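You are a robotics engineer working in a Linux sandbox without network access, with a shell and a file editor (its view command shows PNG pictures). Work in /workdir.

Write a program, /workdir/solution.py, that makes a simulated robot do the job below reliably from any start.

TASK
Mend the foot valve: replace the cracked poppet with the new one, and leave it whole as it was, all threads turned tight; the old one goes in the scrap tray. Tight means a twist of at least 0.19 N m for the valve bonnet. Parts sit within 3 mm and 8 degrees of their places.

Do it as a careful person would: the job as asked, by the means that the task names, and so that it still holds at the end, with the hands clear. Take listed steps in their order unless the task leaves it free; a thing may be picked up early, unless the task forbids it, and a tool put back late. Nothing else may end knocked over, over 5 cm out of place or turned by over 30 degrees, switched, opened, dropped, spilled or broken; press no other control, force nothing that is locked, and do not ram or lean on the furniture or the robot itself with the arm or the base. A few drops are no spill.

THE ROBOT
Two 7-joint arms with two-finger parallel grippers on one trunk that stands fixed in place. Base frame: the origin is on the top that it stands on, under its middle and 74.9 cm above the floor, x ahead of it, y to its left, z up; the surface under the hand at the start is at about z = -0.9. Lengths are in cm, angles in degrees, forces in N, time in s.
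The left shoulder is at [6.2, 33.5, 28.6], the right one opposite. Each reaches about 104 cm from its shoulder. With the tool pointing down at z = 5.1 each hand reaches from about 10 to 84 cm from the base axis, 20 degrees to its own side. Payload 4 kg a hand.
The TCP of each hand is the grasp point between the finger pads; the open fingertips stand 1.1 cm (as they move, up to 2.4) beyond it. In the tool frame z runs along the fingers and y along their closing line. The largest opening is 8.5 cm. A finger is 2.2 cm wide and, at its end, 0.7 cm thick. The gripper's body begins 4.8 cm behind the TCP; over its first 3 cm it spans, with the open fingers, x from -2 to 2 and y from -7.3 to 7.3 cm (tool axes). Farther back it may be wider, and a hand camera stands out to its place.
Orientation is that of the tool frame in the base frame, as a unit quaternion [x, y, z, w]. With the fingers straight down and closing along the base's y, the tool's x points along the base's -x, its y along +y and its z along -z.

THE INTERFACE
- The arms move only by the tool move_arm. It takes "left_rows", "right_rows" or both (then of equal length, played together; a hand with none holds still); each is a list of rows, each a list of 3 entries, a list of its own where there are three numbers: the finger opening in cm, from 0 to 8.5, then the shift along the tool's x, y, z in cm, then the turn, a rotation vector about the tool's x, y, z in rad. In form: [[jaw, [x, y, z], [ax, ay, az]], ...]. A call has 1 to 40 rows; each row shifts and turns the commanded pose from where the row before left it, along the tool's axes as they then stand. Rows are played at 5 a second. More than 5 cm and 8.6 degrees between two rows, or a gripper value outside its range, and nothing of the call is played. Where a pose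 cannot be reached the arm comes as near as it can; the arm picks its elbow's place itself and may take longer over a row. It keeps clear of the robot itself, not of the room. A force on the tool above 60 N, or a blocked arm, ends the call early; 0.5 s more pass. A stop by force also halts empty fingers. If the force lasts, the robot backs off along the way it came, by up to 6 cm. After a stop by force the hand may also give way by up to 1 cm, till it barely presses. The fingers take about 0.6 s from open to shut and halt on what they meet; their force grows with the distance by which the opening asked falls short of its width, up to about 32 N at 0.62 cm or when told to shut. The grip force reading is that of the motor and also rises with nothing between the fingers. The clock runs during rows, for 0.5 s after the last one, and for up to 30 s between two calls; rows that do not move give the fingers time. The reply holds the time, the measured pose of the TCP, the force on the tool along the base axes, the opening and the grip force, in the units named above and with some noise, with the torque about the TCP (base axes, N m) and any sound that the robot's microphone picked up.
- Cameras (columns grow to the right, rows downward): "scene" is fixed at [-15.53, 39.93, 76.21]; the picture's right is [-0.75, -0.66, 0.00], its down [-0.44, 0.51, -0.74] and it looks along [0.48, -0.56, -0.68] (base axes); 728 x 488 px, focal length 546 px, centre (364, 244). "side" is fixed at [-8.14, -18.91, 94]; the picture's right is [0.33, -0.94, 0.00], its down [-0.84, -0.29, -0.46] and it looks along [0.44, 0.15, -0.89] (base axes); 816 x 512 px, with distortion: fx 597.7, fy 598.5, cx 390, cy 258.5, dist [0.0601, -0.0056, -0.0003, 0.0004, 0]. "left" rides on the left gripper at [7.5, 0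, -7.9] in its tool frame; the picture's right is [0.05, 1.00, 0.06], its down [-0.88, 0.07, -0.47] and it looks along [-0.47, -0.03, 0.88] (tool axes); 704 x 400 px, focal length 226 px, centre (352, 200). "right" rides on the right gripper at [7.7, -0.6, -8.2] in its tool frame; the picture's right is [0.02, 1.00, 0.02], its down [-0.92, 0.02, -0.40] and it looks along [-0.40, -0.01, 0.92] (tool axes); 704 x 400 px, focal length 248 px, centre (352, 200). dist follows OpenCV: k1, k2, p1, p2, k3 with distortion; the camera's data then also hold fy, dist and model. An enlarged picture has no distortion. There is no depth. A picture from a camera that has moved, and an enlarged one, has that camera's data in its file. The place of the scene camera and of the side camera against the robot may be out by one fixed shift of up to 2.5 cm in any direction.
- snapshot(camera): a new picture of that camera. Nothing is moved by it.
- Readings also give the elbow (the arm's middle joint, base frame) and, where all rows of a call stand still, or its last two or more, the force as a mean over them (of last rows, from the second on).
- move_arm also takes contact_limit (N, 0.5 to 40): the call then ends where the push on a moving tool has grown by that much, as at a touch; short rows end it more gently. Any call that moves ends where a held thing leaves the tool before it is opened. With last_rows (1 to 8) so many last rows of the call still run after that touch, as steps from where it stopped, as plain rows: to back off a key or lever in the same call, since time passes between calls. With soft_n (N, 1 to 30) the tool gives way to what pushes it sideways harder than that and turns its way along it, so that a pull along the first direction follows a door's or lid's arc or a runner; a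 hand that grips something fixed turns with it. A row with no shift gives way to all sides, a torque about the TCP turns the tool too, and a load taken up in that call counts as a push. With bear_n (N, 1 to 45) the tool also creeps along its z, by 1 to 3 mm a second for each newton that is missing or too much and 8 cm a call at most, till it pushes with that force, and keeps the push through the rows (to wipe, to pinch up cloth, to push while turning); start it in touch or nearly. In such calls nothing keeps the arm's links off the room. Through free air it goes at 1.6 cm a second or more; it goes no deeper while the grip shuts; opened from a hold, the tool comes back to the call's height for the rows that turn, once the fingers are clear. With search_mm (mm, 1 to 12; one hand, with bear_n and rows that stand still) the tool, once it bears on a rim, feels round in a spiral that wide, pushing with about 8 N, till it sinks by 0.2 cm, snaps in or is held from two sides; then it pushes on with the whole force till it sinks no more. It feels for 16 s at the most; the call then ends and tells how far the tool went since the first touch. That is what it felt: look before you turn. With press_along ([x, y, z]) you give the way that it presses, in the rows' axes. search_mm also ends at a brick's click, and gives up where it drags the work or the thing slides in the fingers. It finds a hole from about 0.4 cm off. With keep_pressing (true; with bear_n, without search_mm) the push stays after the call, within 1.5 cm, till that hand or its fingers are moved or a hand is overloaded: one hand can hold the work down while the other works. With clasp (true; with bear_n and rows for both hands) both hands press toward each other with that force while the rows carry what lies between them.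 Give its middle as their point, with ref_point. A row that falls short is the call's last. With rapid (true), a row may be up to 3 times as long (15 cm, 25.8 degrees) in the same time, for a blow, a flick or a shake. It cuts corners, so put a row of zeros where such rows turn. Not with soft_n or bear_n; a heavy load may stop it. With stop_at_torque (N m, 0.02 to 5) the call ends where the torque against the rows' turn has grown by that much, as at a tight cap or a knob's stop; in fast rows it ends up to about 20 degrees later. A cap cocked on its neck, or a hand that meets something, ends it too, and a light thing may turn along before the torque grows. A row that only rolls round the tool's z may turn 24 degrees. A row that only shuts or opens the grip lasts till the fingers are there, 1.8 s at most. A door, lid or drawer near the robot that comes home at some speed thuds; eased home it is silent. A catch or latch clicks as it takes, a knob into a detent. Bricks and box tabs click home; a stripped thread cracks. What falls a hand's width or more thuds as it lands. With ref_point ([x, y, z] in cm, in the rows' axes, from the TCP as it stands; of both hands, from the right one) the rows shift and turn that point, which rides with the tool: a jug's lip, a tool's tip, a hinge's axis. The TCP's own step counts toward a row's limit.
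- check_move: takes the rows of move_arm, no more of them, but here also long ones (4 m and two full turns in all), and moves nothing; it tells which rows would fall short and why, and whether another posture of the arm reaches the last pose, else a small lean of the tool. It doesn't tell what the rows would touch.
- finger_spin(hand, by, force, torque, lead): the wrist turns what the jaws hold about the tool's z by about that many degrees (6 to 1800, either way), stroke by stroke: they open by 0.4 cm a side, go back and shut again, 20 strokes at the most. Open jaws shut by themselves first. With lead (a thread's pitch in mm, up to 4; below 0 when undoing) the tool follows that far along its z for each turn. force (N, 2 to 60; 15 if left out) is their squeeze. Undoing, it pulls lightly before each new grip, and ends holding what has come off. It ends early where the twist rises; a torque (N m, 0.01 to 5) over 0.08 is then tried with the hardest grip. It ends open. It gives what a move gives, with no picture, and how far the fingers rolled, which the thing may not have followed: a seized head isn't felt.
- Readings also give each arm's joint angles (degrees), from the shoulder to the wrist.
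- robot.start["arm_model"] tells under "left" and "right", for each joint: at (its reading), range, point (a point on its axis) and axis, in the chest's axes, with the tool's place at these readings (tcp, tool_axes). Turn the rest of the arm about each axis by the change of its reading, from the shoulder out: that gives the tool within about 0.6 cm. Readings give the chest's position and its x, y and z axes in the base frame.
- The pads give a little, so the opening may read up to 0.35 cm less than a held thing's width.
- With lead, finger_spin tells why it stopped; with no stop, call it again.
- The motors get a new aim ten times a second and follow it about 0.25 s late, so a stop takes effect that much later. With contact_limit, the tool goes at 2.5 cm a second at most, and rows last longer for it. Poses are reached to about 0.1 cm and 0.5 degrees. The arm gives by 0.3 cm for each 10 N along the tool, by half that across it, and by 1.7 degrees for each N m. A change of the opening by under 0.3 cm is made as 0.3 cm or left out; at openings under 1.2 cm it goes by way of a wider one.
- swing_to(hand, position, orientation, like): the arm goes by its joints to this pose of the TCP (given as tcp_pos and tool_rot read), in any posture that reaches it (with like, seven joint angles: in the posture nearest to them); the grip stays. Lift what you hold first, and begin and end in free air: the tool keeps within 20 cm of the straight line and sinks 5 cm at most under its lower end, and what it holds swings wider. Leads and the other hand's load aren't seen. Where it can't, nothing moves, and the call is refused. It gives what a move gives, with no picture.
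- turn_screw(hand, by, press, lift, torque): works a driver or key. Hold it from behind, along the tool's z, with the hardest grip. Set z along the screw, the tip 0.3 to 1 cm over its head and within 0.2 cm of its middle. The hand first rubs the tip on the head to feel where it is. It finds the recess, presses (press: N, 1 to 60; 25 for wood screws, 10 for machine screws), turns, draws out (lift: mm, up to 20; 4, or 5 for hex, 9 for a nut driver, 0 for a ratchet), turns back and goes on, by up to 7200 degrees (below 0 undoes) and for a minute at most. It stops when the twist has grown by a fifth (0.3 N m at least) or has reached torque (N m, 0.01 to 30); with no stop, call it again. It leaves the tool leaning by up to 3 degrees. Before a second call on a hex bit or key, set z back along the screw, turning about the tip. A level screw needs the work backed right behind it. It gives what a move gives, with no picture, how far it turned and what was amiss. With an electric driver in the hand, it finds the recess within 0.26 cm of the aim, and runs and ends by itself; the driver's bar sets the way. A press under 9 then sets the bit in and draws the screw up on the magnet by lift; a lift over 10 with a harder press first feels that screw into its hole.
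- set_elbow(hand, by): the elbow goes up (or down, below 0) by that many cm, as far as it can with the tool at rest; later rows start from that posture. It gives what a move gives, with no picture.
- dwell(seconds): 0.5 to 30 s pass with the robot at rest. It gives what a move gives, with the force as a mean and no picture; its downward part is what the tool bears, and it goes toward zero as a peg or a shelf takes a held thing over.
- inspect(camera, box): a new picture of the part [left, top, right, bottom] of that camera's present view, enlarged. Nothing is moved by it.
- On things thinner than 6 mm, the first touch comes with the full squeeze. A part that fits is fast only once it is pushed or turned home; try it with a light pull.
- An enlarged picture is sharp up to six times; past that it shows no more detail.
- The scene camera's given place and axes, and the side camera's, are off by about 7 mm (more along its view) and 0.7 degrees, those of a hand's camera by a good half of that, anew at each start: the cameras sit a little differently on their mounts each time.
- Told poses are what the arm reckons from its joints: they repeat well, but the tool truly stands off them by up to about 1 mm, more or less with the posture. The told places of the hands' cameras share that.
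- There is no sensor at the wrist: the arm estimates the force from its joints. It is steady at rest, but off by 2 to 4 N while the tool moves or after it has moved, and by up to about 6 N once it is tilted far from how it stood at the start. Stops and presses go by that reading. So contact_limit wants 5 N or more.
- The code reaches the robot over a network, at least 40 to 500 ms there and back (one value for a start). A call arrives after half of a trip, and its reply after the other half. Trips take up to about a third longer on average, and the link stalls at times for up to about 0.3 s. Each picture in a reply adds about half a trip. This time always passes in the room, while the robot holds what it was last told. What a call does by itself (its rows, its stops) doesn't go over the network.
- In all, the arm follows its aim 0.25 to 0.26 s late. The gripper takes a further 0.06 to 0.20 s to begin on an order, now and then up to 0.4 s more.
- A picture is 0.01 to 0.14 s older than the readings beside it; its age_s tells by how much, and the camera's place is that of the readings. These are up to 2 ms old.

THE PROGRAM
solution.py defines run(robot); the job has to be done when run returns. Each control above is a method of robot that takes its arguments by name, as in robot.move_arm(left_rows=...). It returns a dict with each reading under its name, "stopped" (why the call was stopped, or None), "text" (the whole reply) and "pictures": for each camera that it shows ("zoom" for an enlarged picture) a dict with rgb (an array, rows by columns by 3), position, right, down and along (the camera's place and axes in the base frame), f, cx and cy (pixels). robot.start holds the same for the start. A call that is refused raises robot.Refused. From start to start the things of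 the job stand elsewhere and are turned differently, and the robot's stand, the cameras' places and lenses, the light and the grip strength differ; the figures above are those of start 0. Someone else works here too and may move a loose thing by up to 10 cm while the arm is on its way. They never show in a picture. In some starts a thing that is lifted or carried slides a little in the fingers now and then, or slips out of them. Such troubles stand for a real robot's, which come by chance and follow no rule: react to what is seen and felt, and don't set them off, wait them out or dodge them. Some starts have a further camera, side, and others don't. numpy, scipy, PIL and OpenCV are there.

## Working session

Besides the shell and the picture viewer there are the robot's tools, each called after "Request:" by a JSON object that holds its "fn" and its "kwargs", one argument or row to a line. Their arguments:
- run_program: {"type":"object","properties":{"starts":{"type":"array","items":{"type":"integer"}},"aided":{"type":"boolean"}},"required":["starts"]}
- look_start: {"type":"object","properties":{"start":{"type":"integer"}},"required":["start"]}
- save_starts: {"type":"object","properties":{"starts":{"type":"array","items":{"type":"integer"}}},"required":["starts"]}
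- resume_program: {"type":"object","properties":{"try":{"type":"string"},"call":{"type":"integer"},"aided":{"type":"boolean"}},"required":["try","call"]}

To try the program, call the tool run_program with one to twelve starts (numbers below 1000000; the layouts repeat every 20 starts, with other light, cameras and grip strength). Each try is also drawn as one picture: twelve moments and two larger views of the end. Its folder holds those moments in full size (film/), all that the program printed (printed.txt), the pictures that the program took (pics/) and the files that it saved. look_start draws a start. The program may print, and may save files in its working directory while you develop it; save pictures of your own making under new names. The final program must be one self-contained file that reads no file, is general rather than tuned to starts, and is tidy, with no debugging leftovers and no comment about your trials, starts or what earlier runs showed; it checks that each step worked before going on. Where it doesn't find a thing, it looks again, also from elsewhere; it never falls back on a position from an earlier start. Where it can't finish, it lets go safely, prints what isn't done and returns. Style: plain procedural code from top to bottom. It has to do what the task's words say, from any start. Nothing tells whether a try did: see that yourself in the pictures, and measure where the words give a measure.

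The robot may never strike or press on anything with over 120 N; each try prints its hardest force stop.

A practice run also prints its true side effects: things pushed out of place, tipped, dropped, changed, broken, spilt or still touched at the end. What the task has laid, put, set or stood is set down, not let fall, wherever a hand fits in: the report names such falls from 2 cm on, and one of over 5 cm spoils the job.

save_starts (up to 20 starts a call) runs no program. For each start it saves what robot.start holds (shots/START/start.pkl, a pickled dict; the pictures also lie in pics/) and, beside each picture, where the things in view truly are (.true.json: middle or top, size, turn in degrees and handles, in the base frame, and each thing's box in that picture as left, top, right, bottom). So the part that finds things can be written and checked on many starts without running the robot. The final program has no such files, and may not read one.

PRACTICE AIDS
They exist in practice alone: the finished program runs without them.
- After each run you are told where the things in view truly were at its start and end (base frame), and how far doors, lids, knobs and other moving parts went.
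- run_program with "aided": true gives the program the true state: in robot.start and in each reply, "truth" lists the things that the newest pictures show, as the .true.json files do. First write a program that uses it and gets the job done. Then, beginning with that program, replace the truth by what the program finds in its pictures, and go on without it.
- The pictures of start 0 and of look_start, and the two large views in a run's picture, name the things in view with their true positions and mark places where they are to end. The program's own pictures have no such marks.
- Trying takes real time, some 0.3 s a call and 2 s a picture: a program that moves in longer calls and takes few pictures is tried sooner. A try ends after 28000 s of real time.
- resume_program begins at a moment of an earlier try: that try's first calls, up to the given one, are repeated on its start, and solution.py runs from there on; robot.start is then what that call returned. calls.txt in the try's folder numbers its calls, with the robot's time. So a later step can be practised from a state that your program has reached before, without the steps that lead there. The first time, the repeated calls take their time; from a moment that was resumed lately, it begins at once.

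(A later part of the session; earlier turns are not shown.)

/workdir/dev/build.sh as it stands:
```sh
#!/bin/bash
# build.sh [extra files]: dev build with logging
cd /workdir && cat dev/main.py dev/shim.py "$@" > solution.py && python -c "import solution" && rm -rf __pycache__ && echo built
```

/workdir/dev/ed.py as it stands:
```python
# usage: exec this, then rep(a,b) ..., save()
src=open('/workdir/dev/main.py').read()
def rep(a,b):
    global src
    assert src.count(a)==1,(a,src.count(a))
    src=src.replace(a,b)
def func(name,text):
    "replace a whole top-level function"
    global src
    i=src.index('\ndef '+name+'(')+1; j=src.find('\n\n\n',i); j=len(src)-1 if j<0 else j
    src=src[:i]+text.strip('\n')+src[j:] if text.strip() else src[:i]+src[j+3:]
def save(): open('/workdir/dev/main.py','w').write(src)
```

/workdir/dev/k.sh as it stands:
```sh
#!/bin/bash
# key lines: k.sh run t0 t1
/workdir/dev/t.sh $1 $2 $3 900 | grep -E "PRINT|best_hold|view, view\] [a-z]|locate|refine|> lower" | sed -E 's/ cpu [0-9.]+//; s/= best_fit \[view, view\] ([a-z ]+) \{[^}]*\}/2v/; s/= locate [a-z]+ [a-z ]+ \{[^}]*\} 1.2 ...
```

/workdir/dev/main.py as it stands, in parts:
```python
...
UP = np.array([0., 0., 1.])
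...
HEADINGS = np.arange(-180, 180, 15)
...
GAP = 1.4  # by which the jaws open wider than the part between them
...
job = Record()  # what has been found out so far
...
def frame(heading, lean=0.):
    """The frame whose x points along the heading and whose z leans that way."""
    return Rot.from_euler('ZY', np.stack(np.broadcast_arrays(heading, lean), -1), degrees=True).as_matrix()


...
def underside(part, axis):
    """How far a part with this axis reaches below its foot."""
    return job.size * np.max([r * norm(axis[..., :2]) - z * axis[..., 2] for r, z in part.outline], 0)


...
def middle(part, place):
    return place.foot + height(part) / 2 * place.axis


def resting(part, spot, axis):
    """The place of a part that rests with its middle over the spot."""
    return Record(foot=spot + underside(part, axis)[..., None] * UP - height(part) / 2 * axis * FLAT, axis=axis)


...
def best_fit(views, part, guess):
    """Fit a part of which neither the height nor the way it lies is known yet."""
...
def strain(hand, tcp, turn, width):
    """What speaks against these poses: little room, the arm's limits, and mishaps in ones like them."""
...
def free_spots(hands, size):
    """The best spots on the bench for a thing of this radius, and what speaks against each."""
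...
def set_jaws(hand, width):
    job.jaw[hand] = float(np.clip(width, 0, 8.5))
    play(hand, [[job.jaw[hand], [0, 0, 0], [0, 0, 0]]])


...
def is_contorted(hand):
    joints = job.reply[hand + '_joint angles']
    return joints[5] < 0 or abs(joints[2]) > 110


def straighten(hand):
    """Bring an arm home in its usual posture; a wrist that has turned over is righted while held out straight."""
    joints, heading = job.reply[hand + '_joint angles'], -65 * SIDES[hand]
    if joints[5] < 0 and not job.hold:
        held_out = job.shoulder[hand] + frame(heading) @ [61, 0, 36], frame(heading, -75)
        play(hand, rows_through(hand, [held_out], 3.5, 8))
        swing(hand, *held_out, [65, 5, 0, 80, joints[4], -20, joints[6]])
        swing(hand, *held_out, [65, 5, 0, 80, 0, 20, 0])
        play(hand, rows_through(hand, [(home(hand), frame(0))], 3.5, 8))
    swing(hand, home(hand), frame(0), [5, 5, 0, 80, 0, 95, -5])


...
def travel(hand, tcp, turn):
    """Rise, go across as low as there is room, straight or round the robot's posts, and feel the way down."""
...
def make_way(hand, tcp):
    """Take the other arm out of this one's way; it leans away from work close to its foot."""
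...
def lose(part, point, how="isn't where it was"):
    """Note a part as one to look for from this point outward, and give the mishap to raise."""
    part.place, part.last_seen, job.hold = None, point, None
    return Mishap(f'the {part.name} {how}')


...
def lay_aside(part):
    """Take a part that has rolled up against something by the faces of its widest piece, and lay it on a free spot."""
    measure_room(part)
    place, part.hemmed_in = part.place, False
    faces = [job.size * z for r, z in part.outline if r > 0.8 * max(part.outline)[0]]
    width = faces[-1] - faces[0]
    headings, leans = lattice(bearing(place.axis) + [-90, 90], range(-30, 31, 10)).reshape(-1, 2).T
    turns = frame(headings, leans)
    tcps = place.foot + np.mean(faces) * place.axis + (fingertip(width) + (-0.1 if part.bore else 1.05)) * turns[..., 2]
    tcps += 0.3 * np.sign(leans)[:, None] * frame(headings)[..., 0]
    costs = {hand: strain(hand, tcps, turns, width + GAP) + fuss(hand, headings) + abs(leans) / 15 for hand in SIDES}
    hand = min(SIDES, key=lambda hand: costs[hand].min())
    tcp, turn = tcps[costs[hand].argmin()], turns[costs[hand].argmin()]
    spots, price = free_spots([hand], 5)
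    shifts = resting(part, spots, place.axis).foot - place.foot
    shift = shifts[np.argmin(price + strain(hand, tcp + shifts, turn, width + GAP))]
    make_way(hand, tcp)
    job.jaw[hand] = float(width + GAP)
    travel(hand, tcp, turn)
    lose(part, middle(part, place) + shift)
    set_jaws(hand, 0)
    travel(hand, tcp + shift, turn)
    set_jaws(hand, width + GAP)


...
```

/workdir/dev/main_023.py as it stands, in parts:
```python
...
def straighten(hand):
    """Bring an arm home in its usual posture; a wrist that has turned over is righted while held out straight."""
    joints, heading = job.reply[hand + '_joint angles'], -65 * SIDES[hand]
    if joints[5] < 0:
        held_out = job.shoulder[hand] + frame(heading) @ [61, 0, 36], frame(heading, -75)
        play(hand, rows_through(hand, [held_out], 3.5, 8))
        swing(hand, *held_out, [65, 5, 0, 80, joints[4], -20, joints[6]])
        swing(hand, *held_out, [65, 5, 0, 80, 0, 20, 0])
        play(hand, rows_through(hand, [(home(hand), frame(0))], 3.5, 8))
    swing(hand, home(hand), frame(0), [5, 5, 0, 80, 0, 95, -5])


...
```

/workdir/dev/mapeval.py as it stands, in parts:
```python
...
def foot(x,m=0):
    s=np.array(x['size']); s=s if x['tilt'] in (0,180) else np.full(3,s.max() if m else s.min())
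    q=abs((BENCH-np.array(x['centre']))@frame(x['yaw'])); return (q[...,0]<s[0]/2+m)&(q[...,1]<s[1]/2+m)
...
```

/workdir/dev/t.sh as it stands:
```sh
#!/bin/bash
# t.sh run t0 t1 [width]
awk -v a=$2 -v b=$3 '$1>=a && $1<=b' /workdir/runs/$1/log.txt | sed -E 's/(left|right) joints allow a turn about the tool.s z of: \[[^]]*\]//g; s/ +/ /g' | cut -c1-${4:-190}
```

```bash
cd /workdir && dev/t.sh 031_start249 985 1135 900 | grep -E "PRINT|best_hold|best_fit .view, view\] [a-z]| \. (move|swin|set_) l ([0-9][0-9]+|0) |CHECK|REFUSED" | sed -E 's/= best_fit.*-> //; s/ F \[.* Mz [-0-9.]+//; s/stopped in row.*/TOUCH/; s/cpu.*TRUTH/T/; s/ERR.*//; s/hand would fall short//; s/\(1 is at the shoulder\)//' | awk '!/CHECK/ || c[$1]++<1' | cut -c1-150
```

```text
 987.9 . move l 24 9 [30.34, 12.41, 2.66] h-154/l-0 o 3.91 j [8, 42, -44, 129, 60, 32, 53] ez 59
 994.9 . move l 15 [5.85, -12.05, 14.23] h-154/l-0 o 2.52 j [57, 41, -53, 98, 38, 59, 29] ez 60
 999.4 . move l 24 9 [6.12, -11.82, 2.69] h-154/l-0 o 2.52 j [62, 51, -43, 104, 48, 45, 22] ez 55
1006.2 . move l 26 [29.82, 48.01, 40.09] h0/l-0 o 3.94 j [-24, -4, 6, 93, 0, 90, 31] ez 70
1027.1 . move l 22 [6.02, -11.64, 14.23] h-30/l-0 o 6.09 j [63, 35, -40, 99, 27, 55, -84] ez 62
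1034.1 . move l 16 9 [6.21, -11.74, 6.35] h-30/l0 o 6.09 j [67, 42, -34, 104, 33, 43, -89] ez 59
1038.1 . move l 16 [6.08, -11.63, 14.29] h-120/l0 o 6.09 j [52, 45, -63, 99, 45, 64, -10] ez 58
1043.0 . move l 16 9 [6.11, -11.62, 6.35] h-120/l0 o 6.09 j [56, 52, -56, 103, 53, 55, -16] ez 54
1047.0 {foot=[ 6.42 -13.09 0.5 ] axis=[-0.45 0.9 0.02] score=0.59} T [5.9, -11.9, 0.5] tilt 90 
1047.0 = best_hold spring valve -> hold(left h-64 l25 s-65 tcp[ 6.34 -12.94 2.26] foot[-1.37 -0. -2.65]) cpu 0.3 strain 10.1
1047.0 . move l 18 [6.36, -12.87, 14.26] h-64/l25 o 3.47 j [61, 55, -48, 71, 23, 87, -43] ez 52
1057.0 . move l 17 9 [6.29, -12.99, 6.01] h-64/l25 o 3.47 j [62, 61, -45, 75, 26, 78, -43] ez 48
1062.8 . move l 11 7 [6.31, -12.86, 2.17] h-64/l25 o 3.47 j [57, 73, -61, 75, 43, 82, -53] ez 41
1072.5 . move l 22 [28.36, -25.36, 15.19] h-90/l-65 o 2.01 j [9, 84, -81, 118, 152, 38, -75] ez 33
1079.1 . set_ l 0 [28.41, -25.31, 15.26] h-90/l-65 o 2.01 j [13, 69, -64, 119, 175, 31, -110] ez 44 left hand out of reach, approached as far as the a
1081.5 . move l 20 9 [28.46, -25.33, 5.27] h-90/l-65 o 2.01 j [9, 98, -74, 116, 167, 38, -74] ez 23
1087.3 . move l 30 6 [28.47, -25.27, 1.66] h-90/l-65 o 2.01 j [8, 102, -72, 114, 169, 38, -72] ez 19 TOUCH
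1098.8 = best_hold spring valve -> hold(left h-150 l0 s0 tcp[ 28.43 -26.96 2.16] foot[ 0. 0. -2.75]) cpu 0.5 strain 2.0
1098.8 . move l 16 [28.52, -26.96, 14.1] h-150/l-0 o 3.43 j [77, 54, 21, 53, 161, -75, -89] ez 53
1105.8 . move l 18 9 [28.46, -26.91, 5.38] h-150/l0 o 3.43 j [81, 60, 29, 58, 152, -66, -84] ez 48
1112.5 . move l 10 7 [28.39, -26.91, 2.11] h-150/l-0 o 3.43 j [81, 63, 29, 59, 150, -63, -83] ez 47
1124.1 CHECK left : row 4, 5, 6, 7 (row 4: joint 6, 7 at its end ; short by 0.3 cm and 3.0 degrees; another posture of the arm reaches the last pose)
1124.1 PRINT Trying again: the left hand finds no way
1124.1 . move l 28 [37.67, 30.09, 42.03] h0/l-0 o 2.01 j [81, 23, 112, 86, 157, -101, -152] ez 66
1134.1 REFUSED swing_to it found no way there; nothing moved
1134.1 PRINT Keeping the posture: it found no way there; nothing moved
1134.1 CHECK left : row 4, 5, 6, 7, 8 (row 4: joint 6, 7 at its end ; short by 12.9 cm and 9.0 degrees; another posture of the arm reaches the last po
1134.1 PRINT Trying again: the left hand finds no way
```

```bash
cd /workdir && cat > /tmp/e.py <<'E'
exec(open('/workdir/dev/ed.py').read())
rep('''    spots, price = free_spots([hand], 5)
    shifts = resting(part, spots, place.axis).foot - place.foot
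    shift = shifts[np.argmin(price + strain(hand, tcp + shifts, turn, width + GAP))]
    make_way(hand, tcp)
    job.jaw[hand] = float(width + GAP)
    travel(hand, tcp, turn)
    lose(part, middle(part, place) + shift)
    set_jaws(hand, 0)
    travel(hand, tcp + shift, turn)
''','''    aside = free_spots([hand], 5)[0][0] + (tcp[2] - place.foot[2] + underside(part, place.axis)) * UP
    turns = frame(HEADINGS) @ turn
    make_way(hand, tcp)
    job.jaw[hand] = float(width + GAP)
    travel(hand, tcp, turn)
    lose(part, aside)
    set_jaws(hand, 0)
    travel(hand, aside, turns[np.argmin(strain(hand, aside, turns, width + GAP) + abs(HEADINGS) / 80)])
''')
rep("    return joints[5] < 0 or abs(joints[2]) > 110","    return joints[5] < 0 or max(abs(joints[2]), abs(joints[4])) > 110")
rep("    if joints[5] < 0 and not job.hold:","    if joints[5] < 0:")
save()
E
python /tmp/e.py; dev/build.sh dev/scn.py
```

```text
built
```

Request:
{"fn": "resume_program", "kwargs": {
  "try": "027_start249",
  "call": 426,
  "aided": true
}}

```text
start 249: the program ran to its end; ended at 1147 s after 78 calls; force stops 0; side effects: none; picture: runs/032_start249/film.png
truly, at the start (base frame, cm): new poppet middle [23.9, -22.9, 2.9], turned -103.0 degrees; stem guide middle [15.2, -26.3, 9.1], turned -94.0 degrees; valve bonnet middle [15.2, -26.3, 9.1], turned -94.0 degrees; cracked poppet middle [15.2, -26.3, 6.4], turned -94.0 degrees; scrap tray top [20.2, -5.0, -0.2], turned -93.0 degrees; float arm carton middle [46.5, -67.8, 5.5], turned -104.0 degrees; poppet block middle [26.2, -37.9, 2.8], turned -80.0 degrees; check valve carton middle [49.4, 14.8, 5.5], turned -152.0 degrees; leaflet middle [46.3, -28.0, 13.0], turned -87.0 degrees
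truly, at the end (base frame, cm): new poppet middle [15.2, -26.3, 6.4], turned -103.0 degrees; spring spacer middle [15.2, -26.4, 5.5], turned -91.0 degrees; valve spring middle [15.2, -26.4, 7.2], turned 137.0 degrees; stem guide middle [28.5, -18.0, 0.1], turned -168.0 degrees; valve bonnet middle [25.3, 10.6, 4.4], turned -171.0 degrees; cracked poppet middle [20.0, -4.9, 3.3], turned -92.0 degrees; scrap tray top [20.2, -5.0, -0.2], turned -93.0 degrees; poppet block middle [26.2, -37.9, 2.8], turned -80.0 degrees; scrap tray middle [20.2, -5.0, 0.9], turned -93.0 degrees; leaflet middle [46.3, -28.0, 13.0], turned -87.0 degrees
1146 OK
```

```bash
cd /workdir && dev/build.sh dev/faults.py && cp dev/main.py dev/main_033.py
```

```text
built
```

Request:
{"fn": "run_program", "kwargs": {
  "starts": [250,251,252,253,256,257,258,259,262,264,265,269],
  "aided": true
}}

```text
start 250: the program ran to its end; ended at 856 s after 430 calls; force stops 0; side effects: none; picture: runs/033_start250/film.png
truly, at the start (base frame, cm): 
truly, at the end (base frame, cm): 
310 Trying again: the stem guide has slipped out of the fingers
469 Trying again: the new poppet has slipped out of the fingers
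656 Trying again: the spacer has slipped out of the fingers
855 OK

start 251: the program ran to its end; ended at 849 s after 419 calls; force stops 0; side effects: none; picture: runs/033_start251/film.png
truly, at the start (base frame, cm): 
truly, at the end (base frame, cm): 
386 Trying again: the spring has slipped out of the fingers
509 Trying again: the new poppet has slipped out of the fingers
665 Trying again: the right hand fell short
730 Trying again: the stem guide has slipped out of the fingers
848 OK

start 252: the program ran to its end; ended at 551 s after 296 calls; force stops 0; side effects: fv guide on the floor; picture: runs/033_start252/film.png
truly, at the start (base frame, cm): new poppet middle [15.9, -5.2, 3.0], turned -90.0 degrees; stem guide middle [24.7, -7.8, 9.0], turned -89.0 degrees; valve bonnet middle [24.7, -7.8, 9.0], turned -89.0 degrees; cracked poppet middle [24.7, -7.8, 6.4], turned -89.0 degrees; scrap tray top [13.9, 12.2, -0.1], turned -70.0 degrees; leaflet middle [51.1, -11.3, 13.7], turned -101.0 degrees; scrap tray middle [13.9, 12.2, 0.9], turned -70.0 degrees; poppet block middle [32.9, -17.0, 0.6], turned -104.0 degrees; check valve carton middle [54.2, 34.4, 5.4], turned -84.0 degrees
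truly, at the end (base frame, cm): new poppet middle [15.9, -5.2, 3.0], turned -90.0 degrees; spring spacer middle [24.6, -7.8, 5.5], turned -89.0 degrees; valve spring middle [24.5, -7.8, 7.1], turned -89.0 degrees; stem guide middle [24.9, -112.1, -73.8], turned -116.0 degrees; valve bonnet middle [24.3, 3.8, 2.3], turned -69.0 degrees; cracked poppet middle [24.6, -7.8, 6.4], turned -89.0 degrees; scrap tray top [13.9, 12.2, -0.1], turned -70.0 degrees; suction hose coil middle [29.1, 59.9, 3.0], turned -117.0 degrees; coupling carton middle [30.8, -71.0, 5.4], turned -114.0 degrees
320 Trying again: the bonnet has slipped out of the fingers
374 Trying again: the stem guide has slipped out of the fingers
406 Trying again: the stem guide has slipped out of the fingers
549 STUCK stem guide bench the stem guide can't be found

start 253: the program ran to its end; ended at 2261 s after 1049 calls; force stops 0; side effects: none; picture: runs/033_start253/film.png
truly, at the start (base frame, cm): new poppet middle [10.4, 2.4, 3.4], turned 66.0 degrees; valve bonnet middle [19.5, 8.7, 9.6], turned -85.0 degrees; scrap tray top [22.2, 30.2, 0.3], turned -98.0 degrees; leaflet middle [49.2, 9.2, 13.4], turned -90.0 degrees; check valve carton middle [48.8, 48.1, 6.4], turned -111.0 degrees; poppet block middle [20.3, -7.6, 3.3], turned 89.0 degrees; scrap tray middle [22.2, 30.2, 1.4], turned -98.0 degrees
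truly, at the end (base frame, cm): new poppet middle [19.5, 8.7, 6.9], turned 113.0 degrees; valve bonnet middle [19.5, 8.7, 10.2], turned 142.0 degrees; cracked poppet middle [21.3, 31.0, 1.6], turned 25.0 degrees; scrap tray top [22.4, 30.7, 0.3], turned -97.0 degrees; coupling carton middle [33.2, -54.5, 6.4], turned -66.0 degrees; leaflet middle [49.2, 9.2, 13.4], turned -90.0 degrees; check valve carton middle [48.8, 48.1, 6.4], turned -111.0 degrees; scrap tray middle [22.4, 30.7, 1.4], turned -97.0 degrees; float arm carton middle [52.9, -31.7, 11.0], turned -122.0 degrees
354 Trying again: the spring has slipped out of the fingers
454 Trying again: the cracked poppet has slipped out of the fingers
784 Trying again: the right hand can't get round the cracked poppet
818 Trying again: the right hand gets no grip on the cracked poppet
1923 Trying again: the spring has slipped out of the fingers
1960 Trying again: no hand can get at the spring
2131 Trying again: the stem guide has slipped out of the fingers
2260 OK

start 256: the program ran to its end; ended at 1029 s after 524 calls; force stops 0; side effects: none; picture: runs/033_start256/film.png
truly, at the start (base frame, cm): new poppet middle [9.1, -14.2, 3.4], turned 64.0 degrees; valve bonnet middle [17.7, -19.5, 9.6], turned -84.0 degrees; scrap tray top [19.7, 3.6, 0.3], turned -66.0 degrees; leaflet middle [41.8, -20.8, 12.8], turned -78.0 degrees; check valve carton middle [48.4, 24.5, 10.7], turned -97.0 degrees; float arm carton middle [55.2, -51.0, 5.8], turned -76.0 degrees; poppet block middle [19.1, -43.8, 3.3], turned -84.0 degrees
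truly, at the end (base frame, cm): 
321 Trying again: the bonnet has slipped out of the fingers
541 Trying again: the spacer has slipped out of the fingers
605 Trying again: the cracked poppet has slipped out of the fingers
769 Trying again: the stem guide has slipped out of the fingers
864 Trying again: the right hand gets no grip on the stem guide
956 Trying again: the stem guide isn't where it was
1028 Trying again: no hand can get at the bonnet
1028 Trying again: no hand can get at the bonnet
1028 Trying again: no hand can get at the bonnet
1028 Trying again: no hand can get at the bonnet
1028 Trying again: no hand can get at the bonnet
1028 Trying again: no hand can get at the bonnet
1028 Trying again: no hand can get at the bonnet
1028 Trying again: no hand can get at the bonnet
1028 Trying again: no hand can get at the bonnet
1028 Trying again: no hand can get at the bonnet
1028 Trying again: no hand can get at the bonnet
1028 Trying again: no hand can get at the bonnet
1028 Trying again: no hand can get at the bonnet
1028 STUCK bonnet valve too many tries have failed

start 257: the program ran to its end; ended at 691 s after 385 calls; force stops 0; side effects: none; picture: runs/033_start257/film.png
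truly, at the start (base frame, cm): 
truly, at the end (base frame, cm): new poppet middle [23.4, 5.8, 5.9], turned -71.0 degrees; valve bonnet middle [23.4, 5.8, 9.2], turned 127.0 degrees; cracked poppet middle [22.0, 26.0, 2.9], turned -82.0 degrees; scrap tray top [21.4, 26.0, -0.5], turned -76.0 degrees; leaflet middle [47.4, 14.0, 11.4], turned -83.0 degrees; scrap tray middle [21.4, 26.0, 0.7], turned -76.0 degrees; coupling carton middle [44.7, -58.3, 4.9], turned -89.0 degrees; check valve carton middle [49.1, 53.1, 8.2], turned 171.0 degrees
267 Trying again: the bonnet has slipped out of the fingers
332 Trying again: the stem guide has slipped out of the fingers
512 Trying again: the spacer has slipped out of the fingers
690 OK

start 258: the program ran to its end; ended at 1386 s after 605 calls; force stops 0; side effects: none; picture: runs/033_start258/film.png
truly, at the start (base frame, cm): new poppet middle [11.2, -17.3, 2.7], turned 72.0 degrees; valve bonnet middle [26.4, -6.8, 8.6], turned -85.0 degrees; scrap tray top [20.0, 16.2, -0.3], turned -107.0 degrees; leaflet middle [57.4, -7.5, 13.4], turned -78.0 degrees; poppet block middle [37.4, -18.5, 0.4], turned -173.0 degrees; scrap tray middle [20.0, 16.2, 0.8], turned -107.0 degrees; check valve carton middle [50.2, 31.7, 5.6], turned 100.0 degrees
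truly, at the end (base frame, cm): new poppet middle [26.3, -6.8, 6.0], turned 71.0 degrees; valve bonnet middle [26.4, -6.8, 9.3], turned 36.0 degrees; cracked poppet middle [19.9, 16.1, 3.1], turned -79.0 degrees; scrap tray top [20.0, 16.2, -0.3], turned -107.0 degrees; scrap tray middle [20.0, 16.2, 0.8], turned -107.0 degrees; coupling carton middle [44.3, -66.2, 8.7], turned 114.0 degrees; check valve carton middle [50.2, 31.7, 5.6], turned 100.0 degrees
467 Trying again: the spacer has slipped out of the fingers
573 Trying again: the cracked poppet has slipped out of the fingers
728 Trying again: no hand can get at the spacer
999 Trying again: the spring has slipped out of the fingers
1101 Trying again: the stem guide has slipped out of the fingers
1199 Trying again: the bonnet has slipped out of the fingers
1384 OK

start 259: the program ran to its end; ended at 1539 s after 749 calls; force stops 0; side effects: none; picture: runs/033_start259/film.png
truly, at the start (base frame, cm): new poppet middle [22.5, -15.1, 2.7], turned -39.0 degrees; stem guide middle [27.2, -3.5, 9.0], turned -85.0 degrees; valve bonnet middle [27.2, -3.5, 9.0], turned -85.0 degrees; cracked poppet middle [27.2, -3.5, 6.2], turned -85.0 degrees; scrap tray top [19.1, 14.2, -0.5], turned -72.0 degrees; scrap tray middle [19.1, 14.2, 0.7], turned -72.0 degrees; poppet block middle [46.0, -16.2, 0.2], turned -53.0 degrees; leaflet middle [62.7, -1.1, 13.3], turned -85.0 degrees; check valve carton middle [50.5, 42.0, 10.6], turned -133.0 degrees
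truly, at the end (base frame, cm): new poppet middle [27.2, -3.4, 6.2], turned -38.0 degrees; stem guide middle [27.1, -3.5, 9.0], turned 44.0 degrees; valve bonnet middle [27.2, -3.5, 9.6], turned 66.0 degrees; cracked poppet middle [19.0, 13.9, 3.1], turned -82.0 degrees; scrap tray top [19.1, 14.2, -0.5], turned -72.0 degrees; scrap tray middle [19.1, 14.2, 0.7], turned -72.0 degrees; coupling carton middle [37.8, -66.9, 5.1], turned -112.0 degrees
268 Trying again: the bonnet has slipped out of the fingers
348 Trying again: the spring has slipped out of the fingers
406 Trying again: the spacer has slipped out of the fingers
594 Trying again: the spring has slipped out of the fingers
779 Trying again: the stem guide has slipped out of the fingers
808 Trying again: the left hand finds no way
886 Trying again: the stem guide isn't where it was
975 Trying again: the bonnet has slipped out of the fingers
1057 Trying again: the bonnet isn't where it was
1114 Trying again: the bonnet isn't where it was
1172 Trying again: the bonnet isn't where it was
1224 Trying again: the bonnet isn't where it was
1273 Trying again: the bonnet isn't where it was
1325 Trying again: the bonnet isn't where it was
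1368 Trying again: the bonnet isn't where it was
1409 Trying again: the bonnet isn't where it was
1538 OK

start 262: the program ran to its end; ended at 879 s after 483 calls; force stops 0; side effects: none; picture: runs/033_start262/film.png
truly, at the start (base frame, cm): new poppet middle [19.4, 12.0, 4.0], turned 83.0 degrees; stem guide middle [22.9, 6.6, 9.4], turned -89.0 degrees; valve bonnet middle [22.9, 6.6, 9.4], turned -89.0 degrees; scrap tray top [18.6, 32.2, 0.1], turned -90.0 degrees; leaflet middle [48.6, 0.6, 13.0], turned -89.0 degrees; check valve carton middle [47.4, 42.6, 10.2], turned -147.0 degrees; poppet block middle [20.4, -13.1, 0.8], turned -88.0 degrees; suction hose coil middle [31.0, 67.8, 3.6], turned -54.0 degrees; scrap tray middle [18.6, 32.2, 1.2], turned -90.0 degrees
truly, at the end (base frame, cm): new poppet middle [22.9, 6.6, 6.7], turned 79.0 degrees; stem guide middle [22.9, 6.7, 9.4], turned -105.0 degrees; valve bonnet middle [22.9, 6.6, 10.2], turned 82.0 degrees; cracked poppet middle [20.0, 30.0, 3.6], turned -105.0 degrees; scrap tray top [18.6, 32.2, 0.1], turned -90.0 degrees; check valve carton middle [47.4, 42.6, 10.2], turned -147.0 degrees; coupling carton middle [31.5, -57.8, 6.1], turned -48.0 degrees; leaflet middle [48.6, 0.6, 13.0], turned -89.0 degrees; scrap tray middle [18.6, 32.2, 1.2], turned -90.0 degrees; float arm carton middle [55.3, -34.2, 6.1], turned -84.0 degrees
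319 Trying again: the stem guide has slipped out of the fingers
393 Trying again: the spacer has slipped out of the fingers
468 Trying again: the cracked poppet has slipped out of the fingers
535 Trying again: the new poppet has slipped out of the fingers
639 Trying again: the spacer has slipped out of the fingers
804 Trying again: the bonnet has slipped out of the fingers
879 OK

start 264: the program ran to its end; ended at 887 s after 479 calls; force stops 0; side effects: none; picture: runs/033_start264/film.png
truly, at the start (base frame, cm): new poppet middle [33.1, -16.7, 2.5], turned 139.0 degrees; valve bonnet middle [23.9, -9.4, 8.5], turned -93.0 degrees; scrap tray top [23.8, 13.5, -0.5], turned -134.0 degrees; leaflet middle [56.1, -14.4, 11.4], turned -102.0 degrees; check valve carton middle [57.4, 33.2, 7.5], turned -63.0 degrees; poppet block middle [19.2, -30.3, 2.4], turned -121.0 degrees; float arm carton middle [50.7, -54.8, 9.3], turned -100.0 degrees; scrap tray middle [23.8, 13.5, 0.5], turned -134.0 degrees
truly, at the end (base frame, cm): new poppet middle [23.9, -9.5, 5.9], turned 140.0 degrees; valve bonnet middle [23.9, -9.4, 9.3], turned -37.0 degrees; cracked poppet middle [24.1, 14.0, 2.9], turned -92.0 degrees; scrap tray top [23.9, 13.6, -0.5], turned -134.0 degrees; float arm carton middle [50.7, -54.8, 9.3], turned -100.0 degrees; coupling carton middle [28.5, -70.6, 9.3], turned -128.0 degrees; scrap tray middle [23.9, 13.6, 0.5], turned -134.0 degrees; poppet block middle [19.2, -30.3, 2.4], turned -121.0 degrees
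294 Trying again: the bonnet has slipped out of the fingers
371 Trying again: the spring has slipped out of the fingers
432 Trying again: the spacer has slipped out of the fingers
626 Trying again: the stem guide has slipped out of the fingers
728 Trying again: the bonnet has slipped out of the fingers
886 OK

start 265: the program ran to its end; ended at 373 s after 217 calls; force stops 0; side effects: none; picture: runs/033_start265/film.png
truly, at the start (base frame, cm): new poppet middle [39.5, -25.1, 3.0], turned 159.0 degrees; stem guide middle [27.2, -8.4, 9.3], turned -96.0 degrees; valve bonnet middle [27.2, -8.4, 9.3], turned -96.0 degrees; scrap tray top [20.4, 14.9, -0.2], turned -77.0 degrees; poppet block middle [37.3, -18.6, 0.5], turned -63.0 degrees; leaflet middle [59.7, -6.4, 12.2], turned -109.0 degrees; float arm carton middle [52.0, -49.4, 8.2], turned 41.0 degrees
truly, at the end (base frame, cm): new poppet middle [39.5, -25.1, 3.0], turned 159.0 degrees; spring spacer middle [27.2, -8.4, 5.6], turned -96.0 degrees; valve spring middle [27.2, -8.4, 7.3], turned -96.0 degrees; stem guide middle [27.2, -8.4, 9.3], turned -96.0 degrees; valve bonnet middle [10.0, -22.2, 2.3], turned -141.0 degrees; cracked poppet middle [27.2, -8.4, 6.5], turned -96.0 degrees; scrap tray top [20.4, 14.9, -0.2], turned -77.0 degrees; scrap tray middle [20.4, 14.9, 0.9], turned -77.0 degrees; suction hose coil middle [43.0, 51.0, 2.9], turned -145.0 degrees
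335 Trying again: the bonnet has slipped out of the fingers
357 Trying again: the right hand finds no way
357 Trying again: the right hand finds no way
357 Trying again: the right hand finds no way
357 Trying again: the right hand finds no way
357 Trying again: the right hand finds no way
357 Trying again: the right hand finds no way
357 Trying again: the right hand finds no way
357 Trying again: the right hand finds no way
357 Trying again: the right hand finds no way
357 Trying again: the right hand finds no way
357 Trying again: the right hand finds no way
357 Trying again: the right hand finds no way
357 STUCK bonnet bench too many tries have failed

start 269: the program ran to its end; ended at 1006 s after 422 calls; force stops 0; side effects: none; picture: runs/033_start269/film.png
truly, at the start (base frame, cm): new poppet middle [23.9, -22.9, 2.9], turned -103.0 degrees; stem guide middle [15.2, -26.3, 9.1], turned -94.0 degrees; valve bonnet middle [15.2, -26.3, 9.1], turned -94.0 degrees; scrap tray top [20.2, -5.0, -0.2], turned -93.0 degrees; leaflet middle [46.3, -28.0, 13.0], turned -87.0 degrees; check valve carton middle [49.4, 14.8, 5.5], turned -152.0 degrees; poppet block middle [26.2, -37.9, 2.8], turned -80.0 degrees; float arm carton middle [46.5, -67.8, 5.5], turned -104.0 degrees; scrap tray middle [20.2, -5.0, 0.9], turned -93.0 degrees
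truly, at the end (base frame, cm): new poppet middle [15.2, -26.3, 6.4], turned -100.0 degrees; stem guide middle [15.2, -26.3, 9.1], turned -70.0 degrees; valve bonnet middle [15.2, -26.3, 9.7], turned -142.0 degrees; cracked poppet middle [20.1, -5.1, 3.3], turned -93.0 degrees; scrap tray top [20.2, -5.0, -0.2], turned -93.0 degrees; leaflet middle [46.3, -28.0, 13.0], turned -87.0 degrees; scrap tray middle [20.2, -5.0, 0.9], turned -93.0 degrees; suction hose coil middle [31.7, 34.3, 2.8], turned 31.0 degrees; poppet block middle [26.2, -37.9, 2.8], turned -80.0 degrees
496 Trying again: the cracked poppet has slipped out of the fingers
566 Trying again: the new poppet has slipped out of the fingers
700 Trying again: the spacer has slipped out of the fingers
857 Trying again: the stem guide has slipped out of the fingers
1004 OK
```

```bash
cd /workdir && cat > dev/m.sh <<'E'
#!/bin/bash
# main moves: m.sh run t0 t1
/workdir/dev/t.sh $1 $2 $3 900 | grep -E "PRINT|best_hold|best_fit .view, view\] [a-z]| \. (move|swin|set_) . ([0-9][0-9]+|0) |CHECK|REFUSED" | sed -E 's/= best_fit.*-> //; s/ F \[.* Mz [-0-9.]+//; s/stopped in row.*/TOUCH/; s/cpu.*TRUTH/T/; s/ERR.*//; s/hand would fall short//; s/\(1 is at the shoulder\)//' | awk '!/CHECK|PRINT/ || c[$1 $2]++<1' | cut -c1-${4:-150}
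E
chmod +x dev/m.sh; dev/m.sh 033_start265 330 375; echo; dev/k.sh 033_start256 321 470 | head -5; echo; dev/k.sh 033_start259 975 1120;  echo; dev/k.sh 033_start253 454 1500 | cut -c1-110 | awk 'NR<18 || NR%4==0'; dev/k.sh 033_start252 370 410
```

```text
 335.2 PRINT Trying again: the bonnet has slipped out of the fingers
 336.5 . move r 12 [25.9, -14.16, 37.98] h0/l-0 o 8.51 j [39, -5, -3, 98, 0, 86, -42] ez 70
 340.3 . move r 18 [-3.2, 7.51, 16.14] h75/l16 o 6.04 j [80, 36, -28, 90, 9, 70, -34] ez 62
 352.3 . move r 14 [-5.51, 6.16, 16.14] h165/l15 o 6.04 j [80, 43, -58, 96, 44, 78, 13] ez 59
 357.2 {foot=[-2.02 11.16 3.53] axis=[-0.09 -0.93 0.35] score=0.19} T [10.0, -22.2, 2.3] tilt 90 
 357.2 CHECK right : row 1, 2, 3, 4, 5, 6, 7, 8, 9 (row 1: the arm would meet the robot's body; short by 1.1 cm and 0.0 degrees; another posture of th
 357.2 PRINT Trying again: the right hand finds no way

 358.8 2v -> {[ 17.27 -15.97 1.47] [ 0.1 -0.38 0.92] score=0.36} 
 440.1 2v -> {[36.03 9.47 2.59] [ 1. -0.04 0.02] score=0.55} 
 440.1  stem guide bench -> hold(left h-75 l0 s0 tcp[ 17.73 -19.55 11.99] foot[ 0. 0. -3.]) strain 1.2
 451.9 refine stem guide 1 {[ 17.76 -19.56 9. ] [0. 0. 1.] score=0.78}
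 468.4 > lower {cost=4.61 tcp=[30. 16.48 3.09] turn=h-90/l0 place={[30. 16.5 -0.01] [ 0. -0. 1.]}}

 975.1 PRINT the bonnet has slipped out of the fingers
 998.4 2v -> {[26.88 -3.44 -1.12] [-0.02 -0.04 1. ] score=0.38} TRUTH [15.6, -18.4, 2.0] tilt 90 ERR [11.19 14.76 1.93]
1028.2 2v -> {[ 20.67 -18.93 2.03] [-1. 0.1 -0.01] score=0.65} TRUTH [15.6, -18.4, 2.0] tilt 90 ERR [ 0.04 -0.04 -0.04]
1028.2  bonnet valve -> hold(left h-6 l-60 s30 tcp[ 11.07 -17.99 3.12] foot[ 3.88 -0. -8.9 ]) strain 0.9
1057.0 refine bonnet 1 {[ 20.97 -18.85 2.02] [-1. 0.09 0. ] score=0.33}
1057.0 PRINT the bonnet isn't where it was
1090.5 2v -> {[ 20.67 -18.91 2.01] [-1. 0.1 -0.01] score=0.66} TRUTH [15.6, -18.4, 2.0] tilt 90 ERR [ 0.04 -0.02 -0.05]
1090.5  bonnet valve -> hold(left h-6 l-60 s30 tcp[ 11.07 -17.98 3.12] foot[ 3.88 0. -8.9 ]) strain 0.9
1114.1 refine bonnet 1 {[ 20.97 -18.83 2.03] [-1. 0.09 0. ] score=0.32}
1114.1 PRINT the bonnet isn't where it was

 454.3 PRINT the cracked poppet has slipped out of the fingers
 592.7 2v -> {[ 28.83 -16.41 -2.67] [0.45 0.22 0.87] score=0.30} 
 619.3 2v -> {[31.64 -1.48 -3.01] [-0.27 -0.26 0.93] score=0.16} 
 667.3 2v -> {[32.42 -1.82 -2.81] [-0.39 -0.19 0.9 ] score=0.15} 
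 693.2 2v -> {[32.46 -1.83 -2.66] [-0.41 -0.2 0.89] score=0.15} 
 757.6 2v -> {[21.47 18.41 1.74] [-0.73 -0.68 -0.08] score=0.50} TRUTH [18.8, 16.0, 1.5] tilt 94 ERR [ 0.1 0.0
 757.6  cracked poppet tray -> hold(right h43 l0 s95 tcp[17.71 14.92 3.24] foot[ 5.13 -0. -1.41]) strain 7.8
 778.8 refine cracked poppet 1 {[21.41 18.38 1.85] [-0.73 -0.68 -0.08] score=0.56}
 778.8 loc TRUTH [18.8, 16.0, 1.5] tilt 94 ERR [0.04 0.01 0.07]
 783.6 PRINT the right hand can't get round the cracked poppet
 796.4 2v -> {[18.18 8.26 2.13] [0.4 0.19 0.9 ] score=0.47} TRUTH [18.8, 16.0, 1.5] tilt 94 ERR [ 0.79 -7.09 3
 796.4  cracked poppet tray -> hold(right h25 l0 s-26 tcp[20.06 9.13 8.63] foot[-2.07 0. -6.5 ]) strain 0.8
 810.4 refine cracked poppet 1 {[18.26 8.5 2.17] [0.42 0.15 0.9 ] score=0.46}
 810.4 loc TRUTH [18.8, 16.0, 1.5] tilt 94 ERR [ 0.92 -6.97 3.82]
 818.1 PRINT the right hand gets no grip on the cracked poppet
 832.3 2v -> {[19.15 7.56 1.8 ] [0.04 0.39 0.92] score=0.42} TRUTH [18.8, 16.0, 1.5] tilt 94 ERR [ 0.5 -7.06 3
 892.5 2v -> {[32.47 -1.98 -2.73] [-0.43 -0.11 0.9 ] score=0.14} 
1016.1 2v -> {[32.62 -1.68 -2.31] [-0.43 -0.22 0.88] score=0.16} 
1195.2 2v -> {[ 29.19 -16.86 -1.81] [0.38 0.1 0.92] score=0.44} 
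1411.0 2v -> {[ 28.9 -16.98 -2.49] [0.34 0.09 0.94] score=0.45} 
 373.6 PRINT the stem guide has slipped out of the fingers
 382.8 2v -> {[24.63 -7.78 9.31] [ 0.37 -0.5 0.78] score=0.74} TRUTH [24.9, -8.2, 9.9] tilt 39 ERR [-0.03 0.09 -0.08]
 382.8  stem guide bench -> hold(left h-54 l0 s-39 tcp[25.18 -8.51 12.61] foot[-0.91 0. -3.3 ]) strain 0.3
 392.5 refine stem guide 1 {[24.63 -7.79 9.33] [ 0.36 -0.51 0.78] score=0.79}
 392.5 loc TRUTH [24.9, -8.2, 9.9] tilt 39 ERR [-0.04 0.08 -0.06]
 406.4 PRINT the stem guide has slipped out of the fingers
```

```bash
cd /workdir && dev/t.sh 033_start265 357 358 900 | grep -E "CHECK|PRINT" | head -14 | sed -E 's/hand would fall short//; s/; another.*//' | cut -c1-140; grep -E "^2(0|1)[0-9] " runs/033_start265/calls.txt | head -0; grep -n " 35[67]\.[0-9] s" runs/033_start265/calls.txt | head -3
```

```text
 357.2 CHECK right : row 1, 2, 3, 4, 5, 6, 7, 8, 9 (row 1: the arm would meet the robot's body; short by 1.1 cm and 0.0 degrees
 357.2 CHECK right : row 1, 2, 3, 4, 5, 6, 7, 8, 9, 10 (row 1: the arm would meet the robot's body; short by 1.1 cm and 0.0 degrees
 357.2 PRINT Trying again: the right hand finds no way
 357.2 CHECK right : row 1, 2, 3, 4, 5, 6, 7, 8, 9 (row 1: the arm would meet the robot's body; short by 1.1 cm and 0.0 degrees
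 357.2 CHECK right : row 1, 2, 3, 4, 5, 6, 7, 8, 9, 10, 11 (row 1: the arm would meet the robot's body; short by 1.1 cm and 0.0 degrees
 357.2 CHECK right : row 1, 2, 3, 4, 5, 6, 7, 8 (row 1: the arm would meet the robot's body; short by 2.3 cm and 0.0 degrees
 357.2 PRINT Trying again: the right hand finds no way
 357.2 CHECK right : row 1, 2, 3, 4, 5, 6, 7, 8, 9 (row 1: the arm would meet the robot's body; short by 1.1 cm and 0.0 degrees
 357.2 CHECK right : row 1, 2, 3, 4, 5, 6, 7, 8, 9, 10, 11 (row 1: the arm would meet the robot's body; short by 1.1 cm and 0.0 degrees
 357.2 CHECK right : row 1, 2, 3, 4, 5, 6, 7, 8 (row 1: the arm would meet the robot's body; short by 2.3 cm and 0.0 degrees
 357.2 PRINT Trying again: the right hand finds no way
 357.2 CHECK right : row 1, 2, 3, 4, 5, 6, 7, 8, 9 (row 1: the arm would meet the robot's body; short by 1.1 cm and 0.0 degrees
 357.2 CHECK right : row 1, 2, 3, 4, 5, 6, 7, 8, 9, 10, 11 (row 1: the arm would meet the robot's body; short by 1.1 cm and 0.0 degrees
 357.2 CHECK right : row 1, 2, 3, 4, 5, 6, 7, 8 (row 1: the arm would meet the robot's body; short by 2.3 cm and 0.0 degrees
181:181 357.2 s move_arm
182:182 357.4 s inspect
```

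```bash
cd /workdir && wc -l dev/main.py
```

```text
1340 dev/main.py
```

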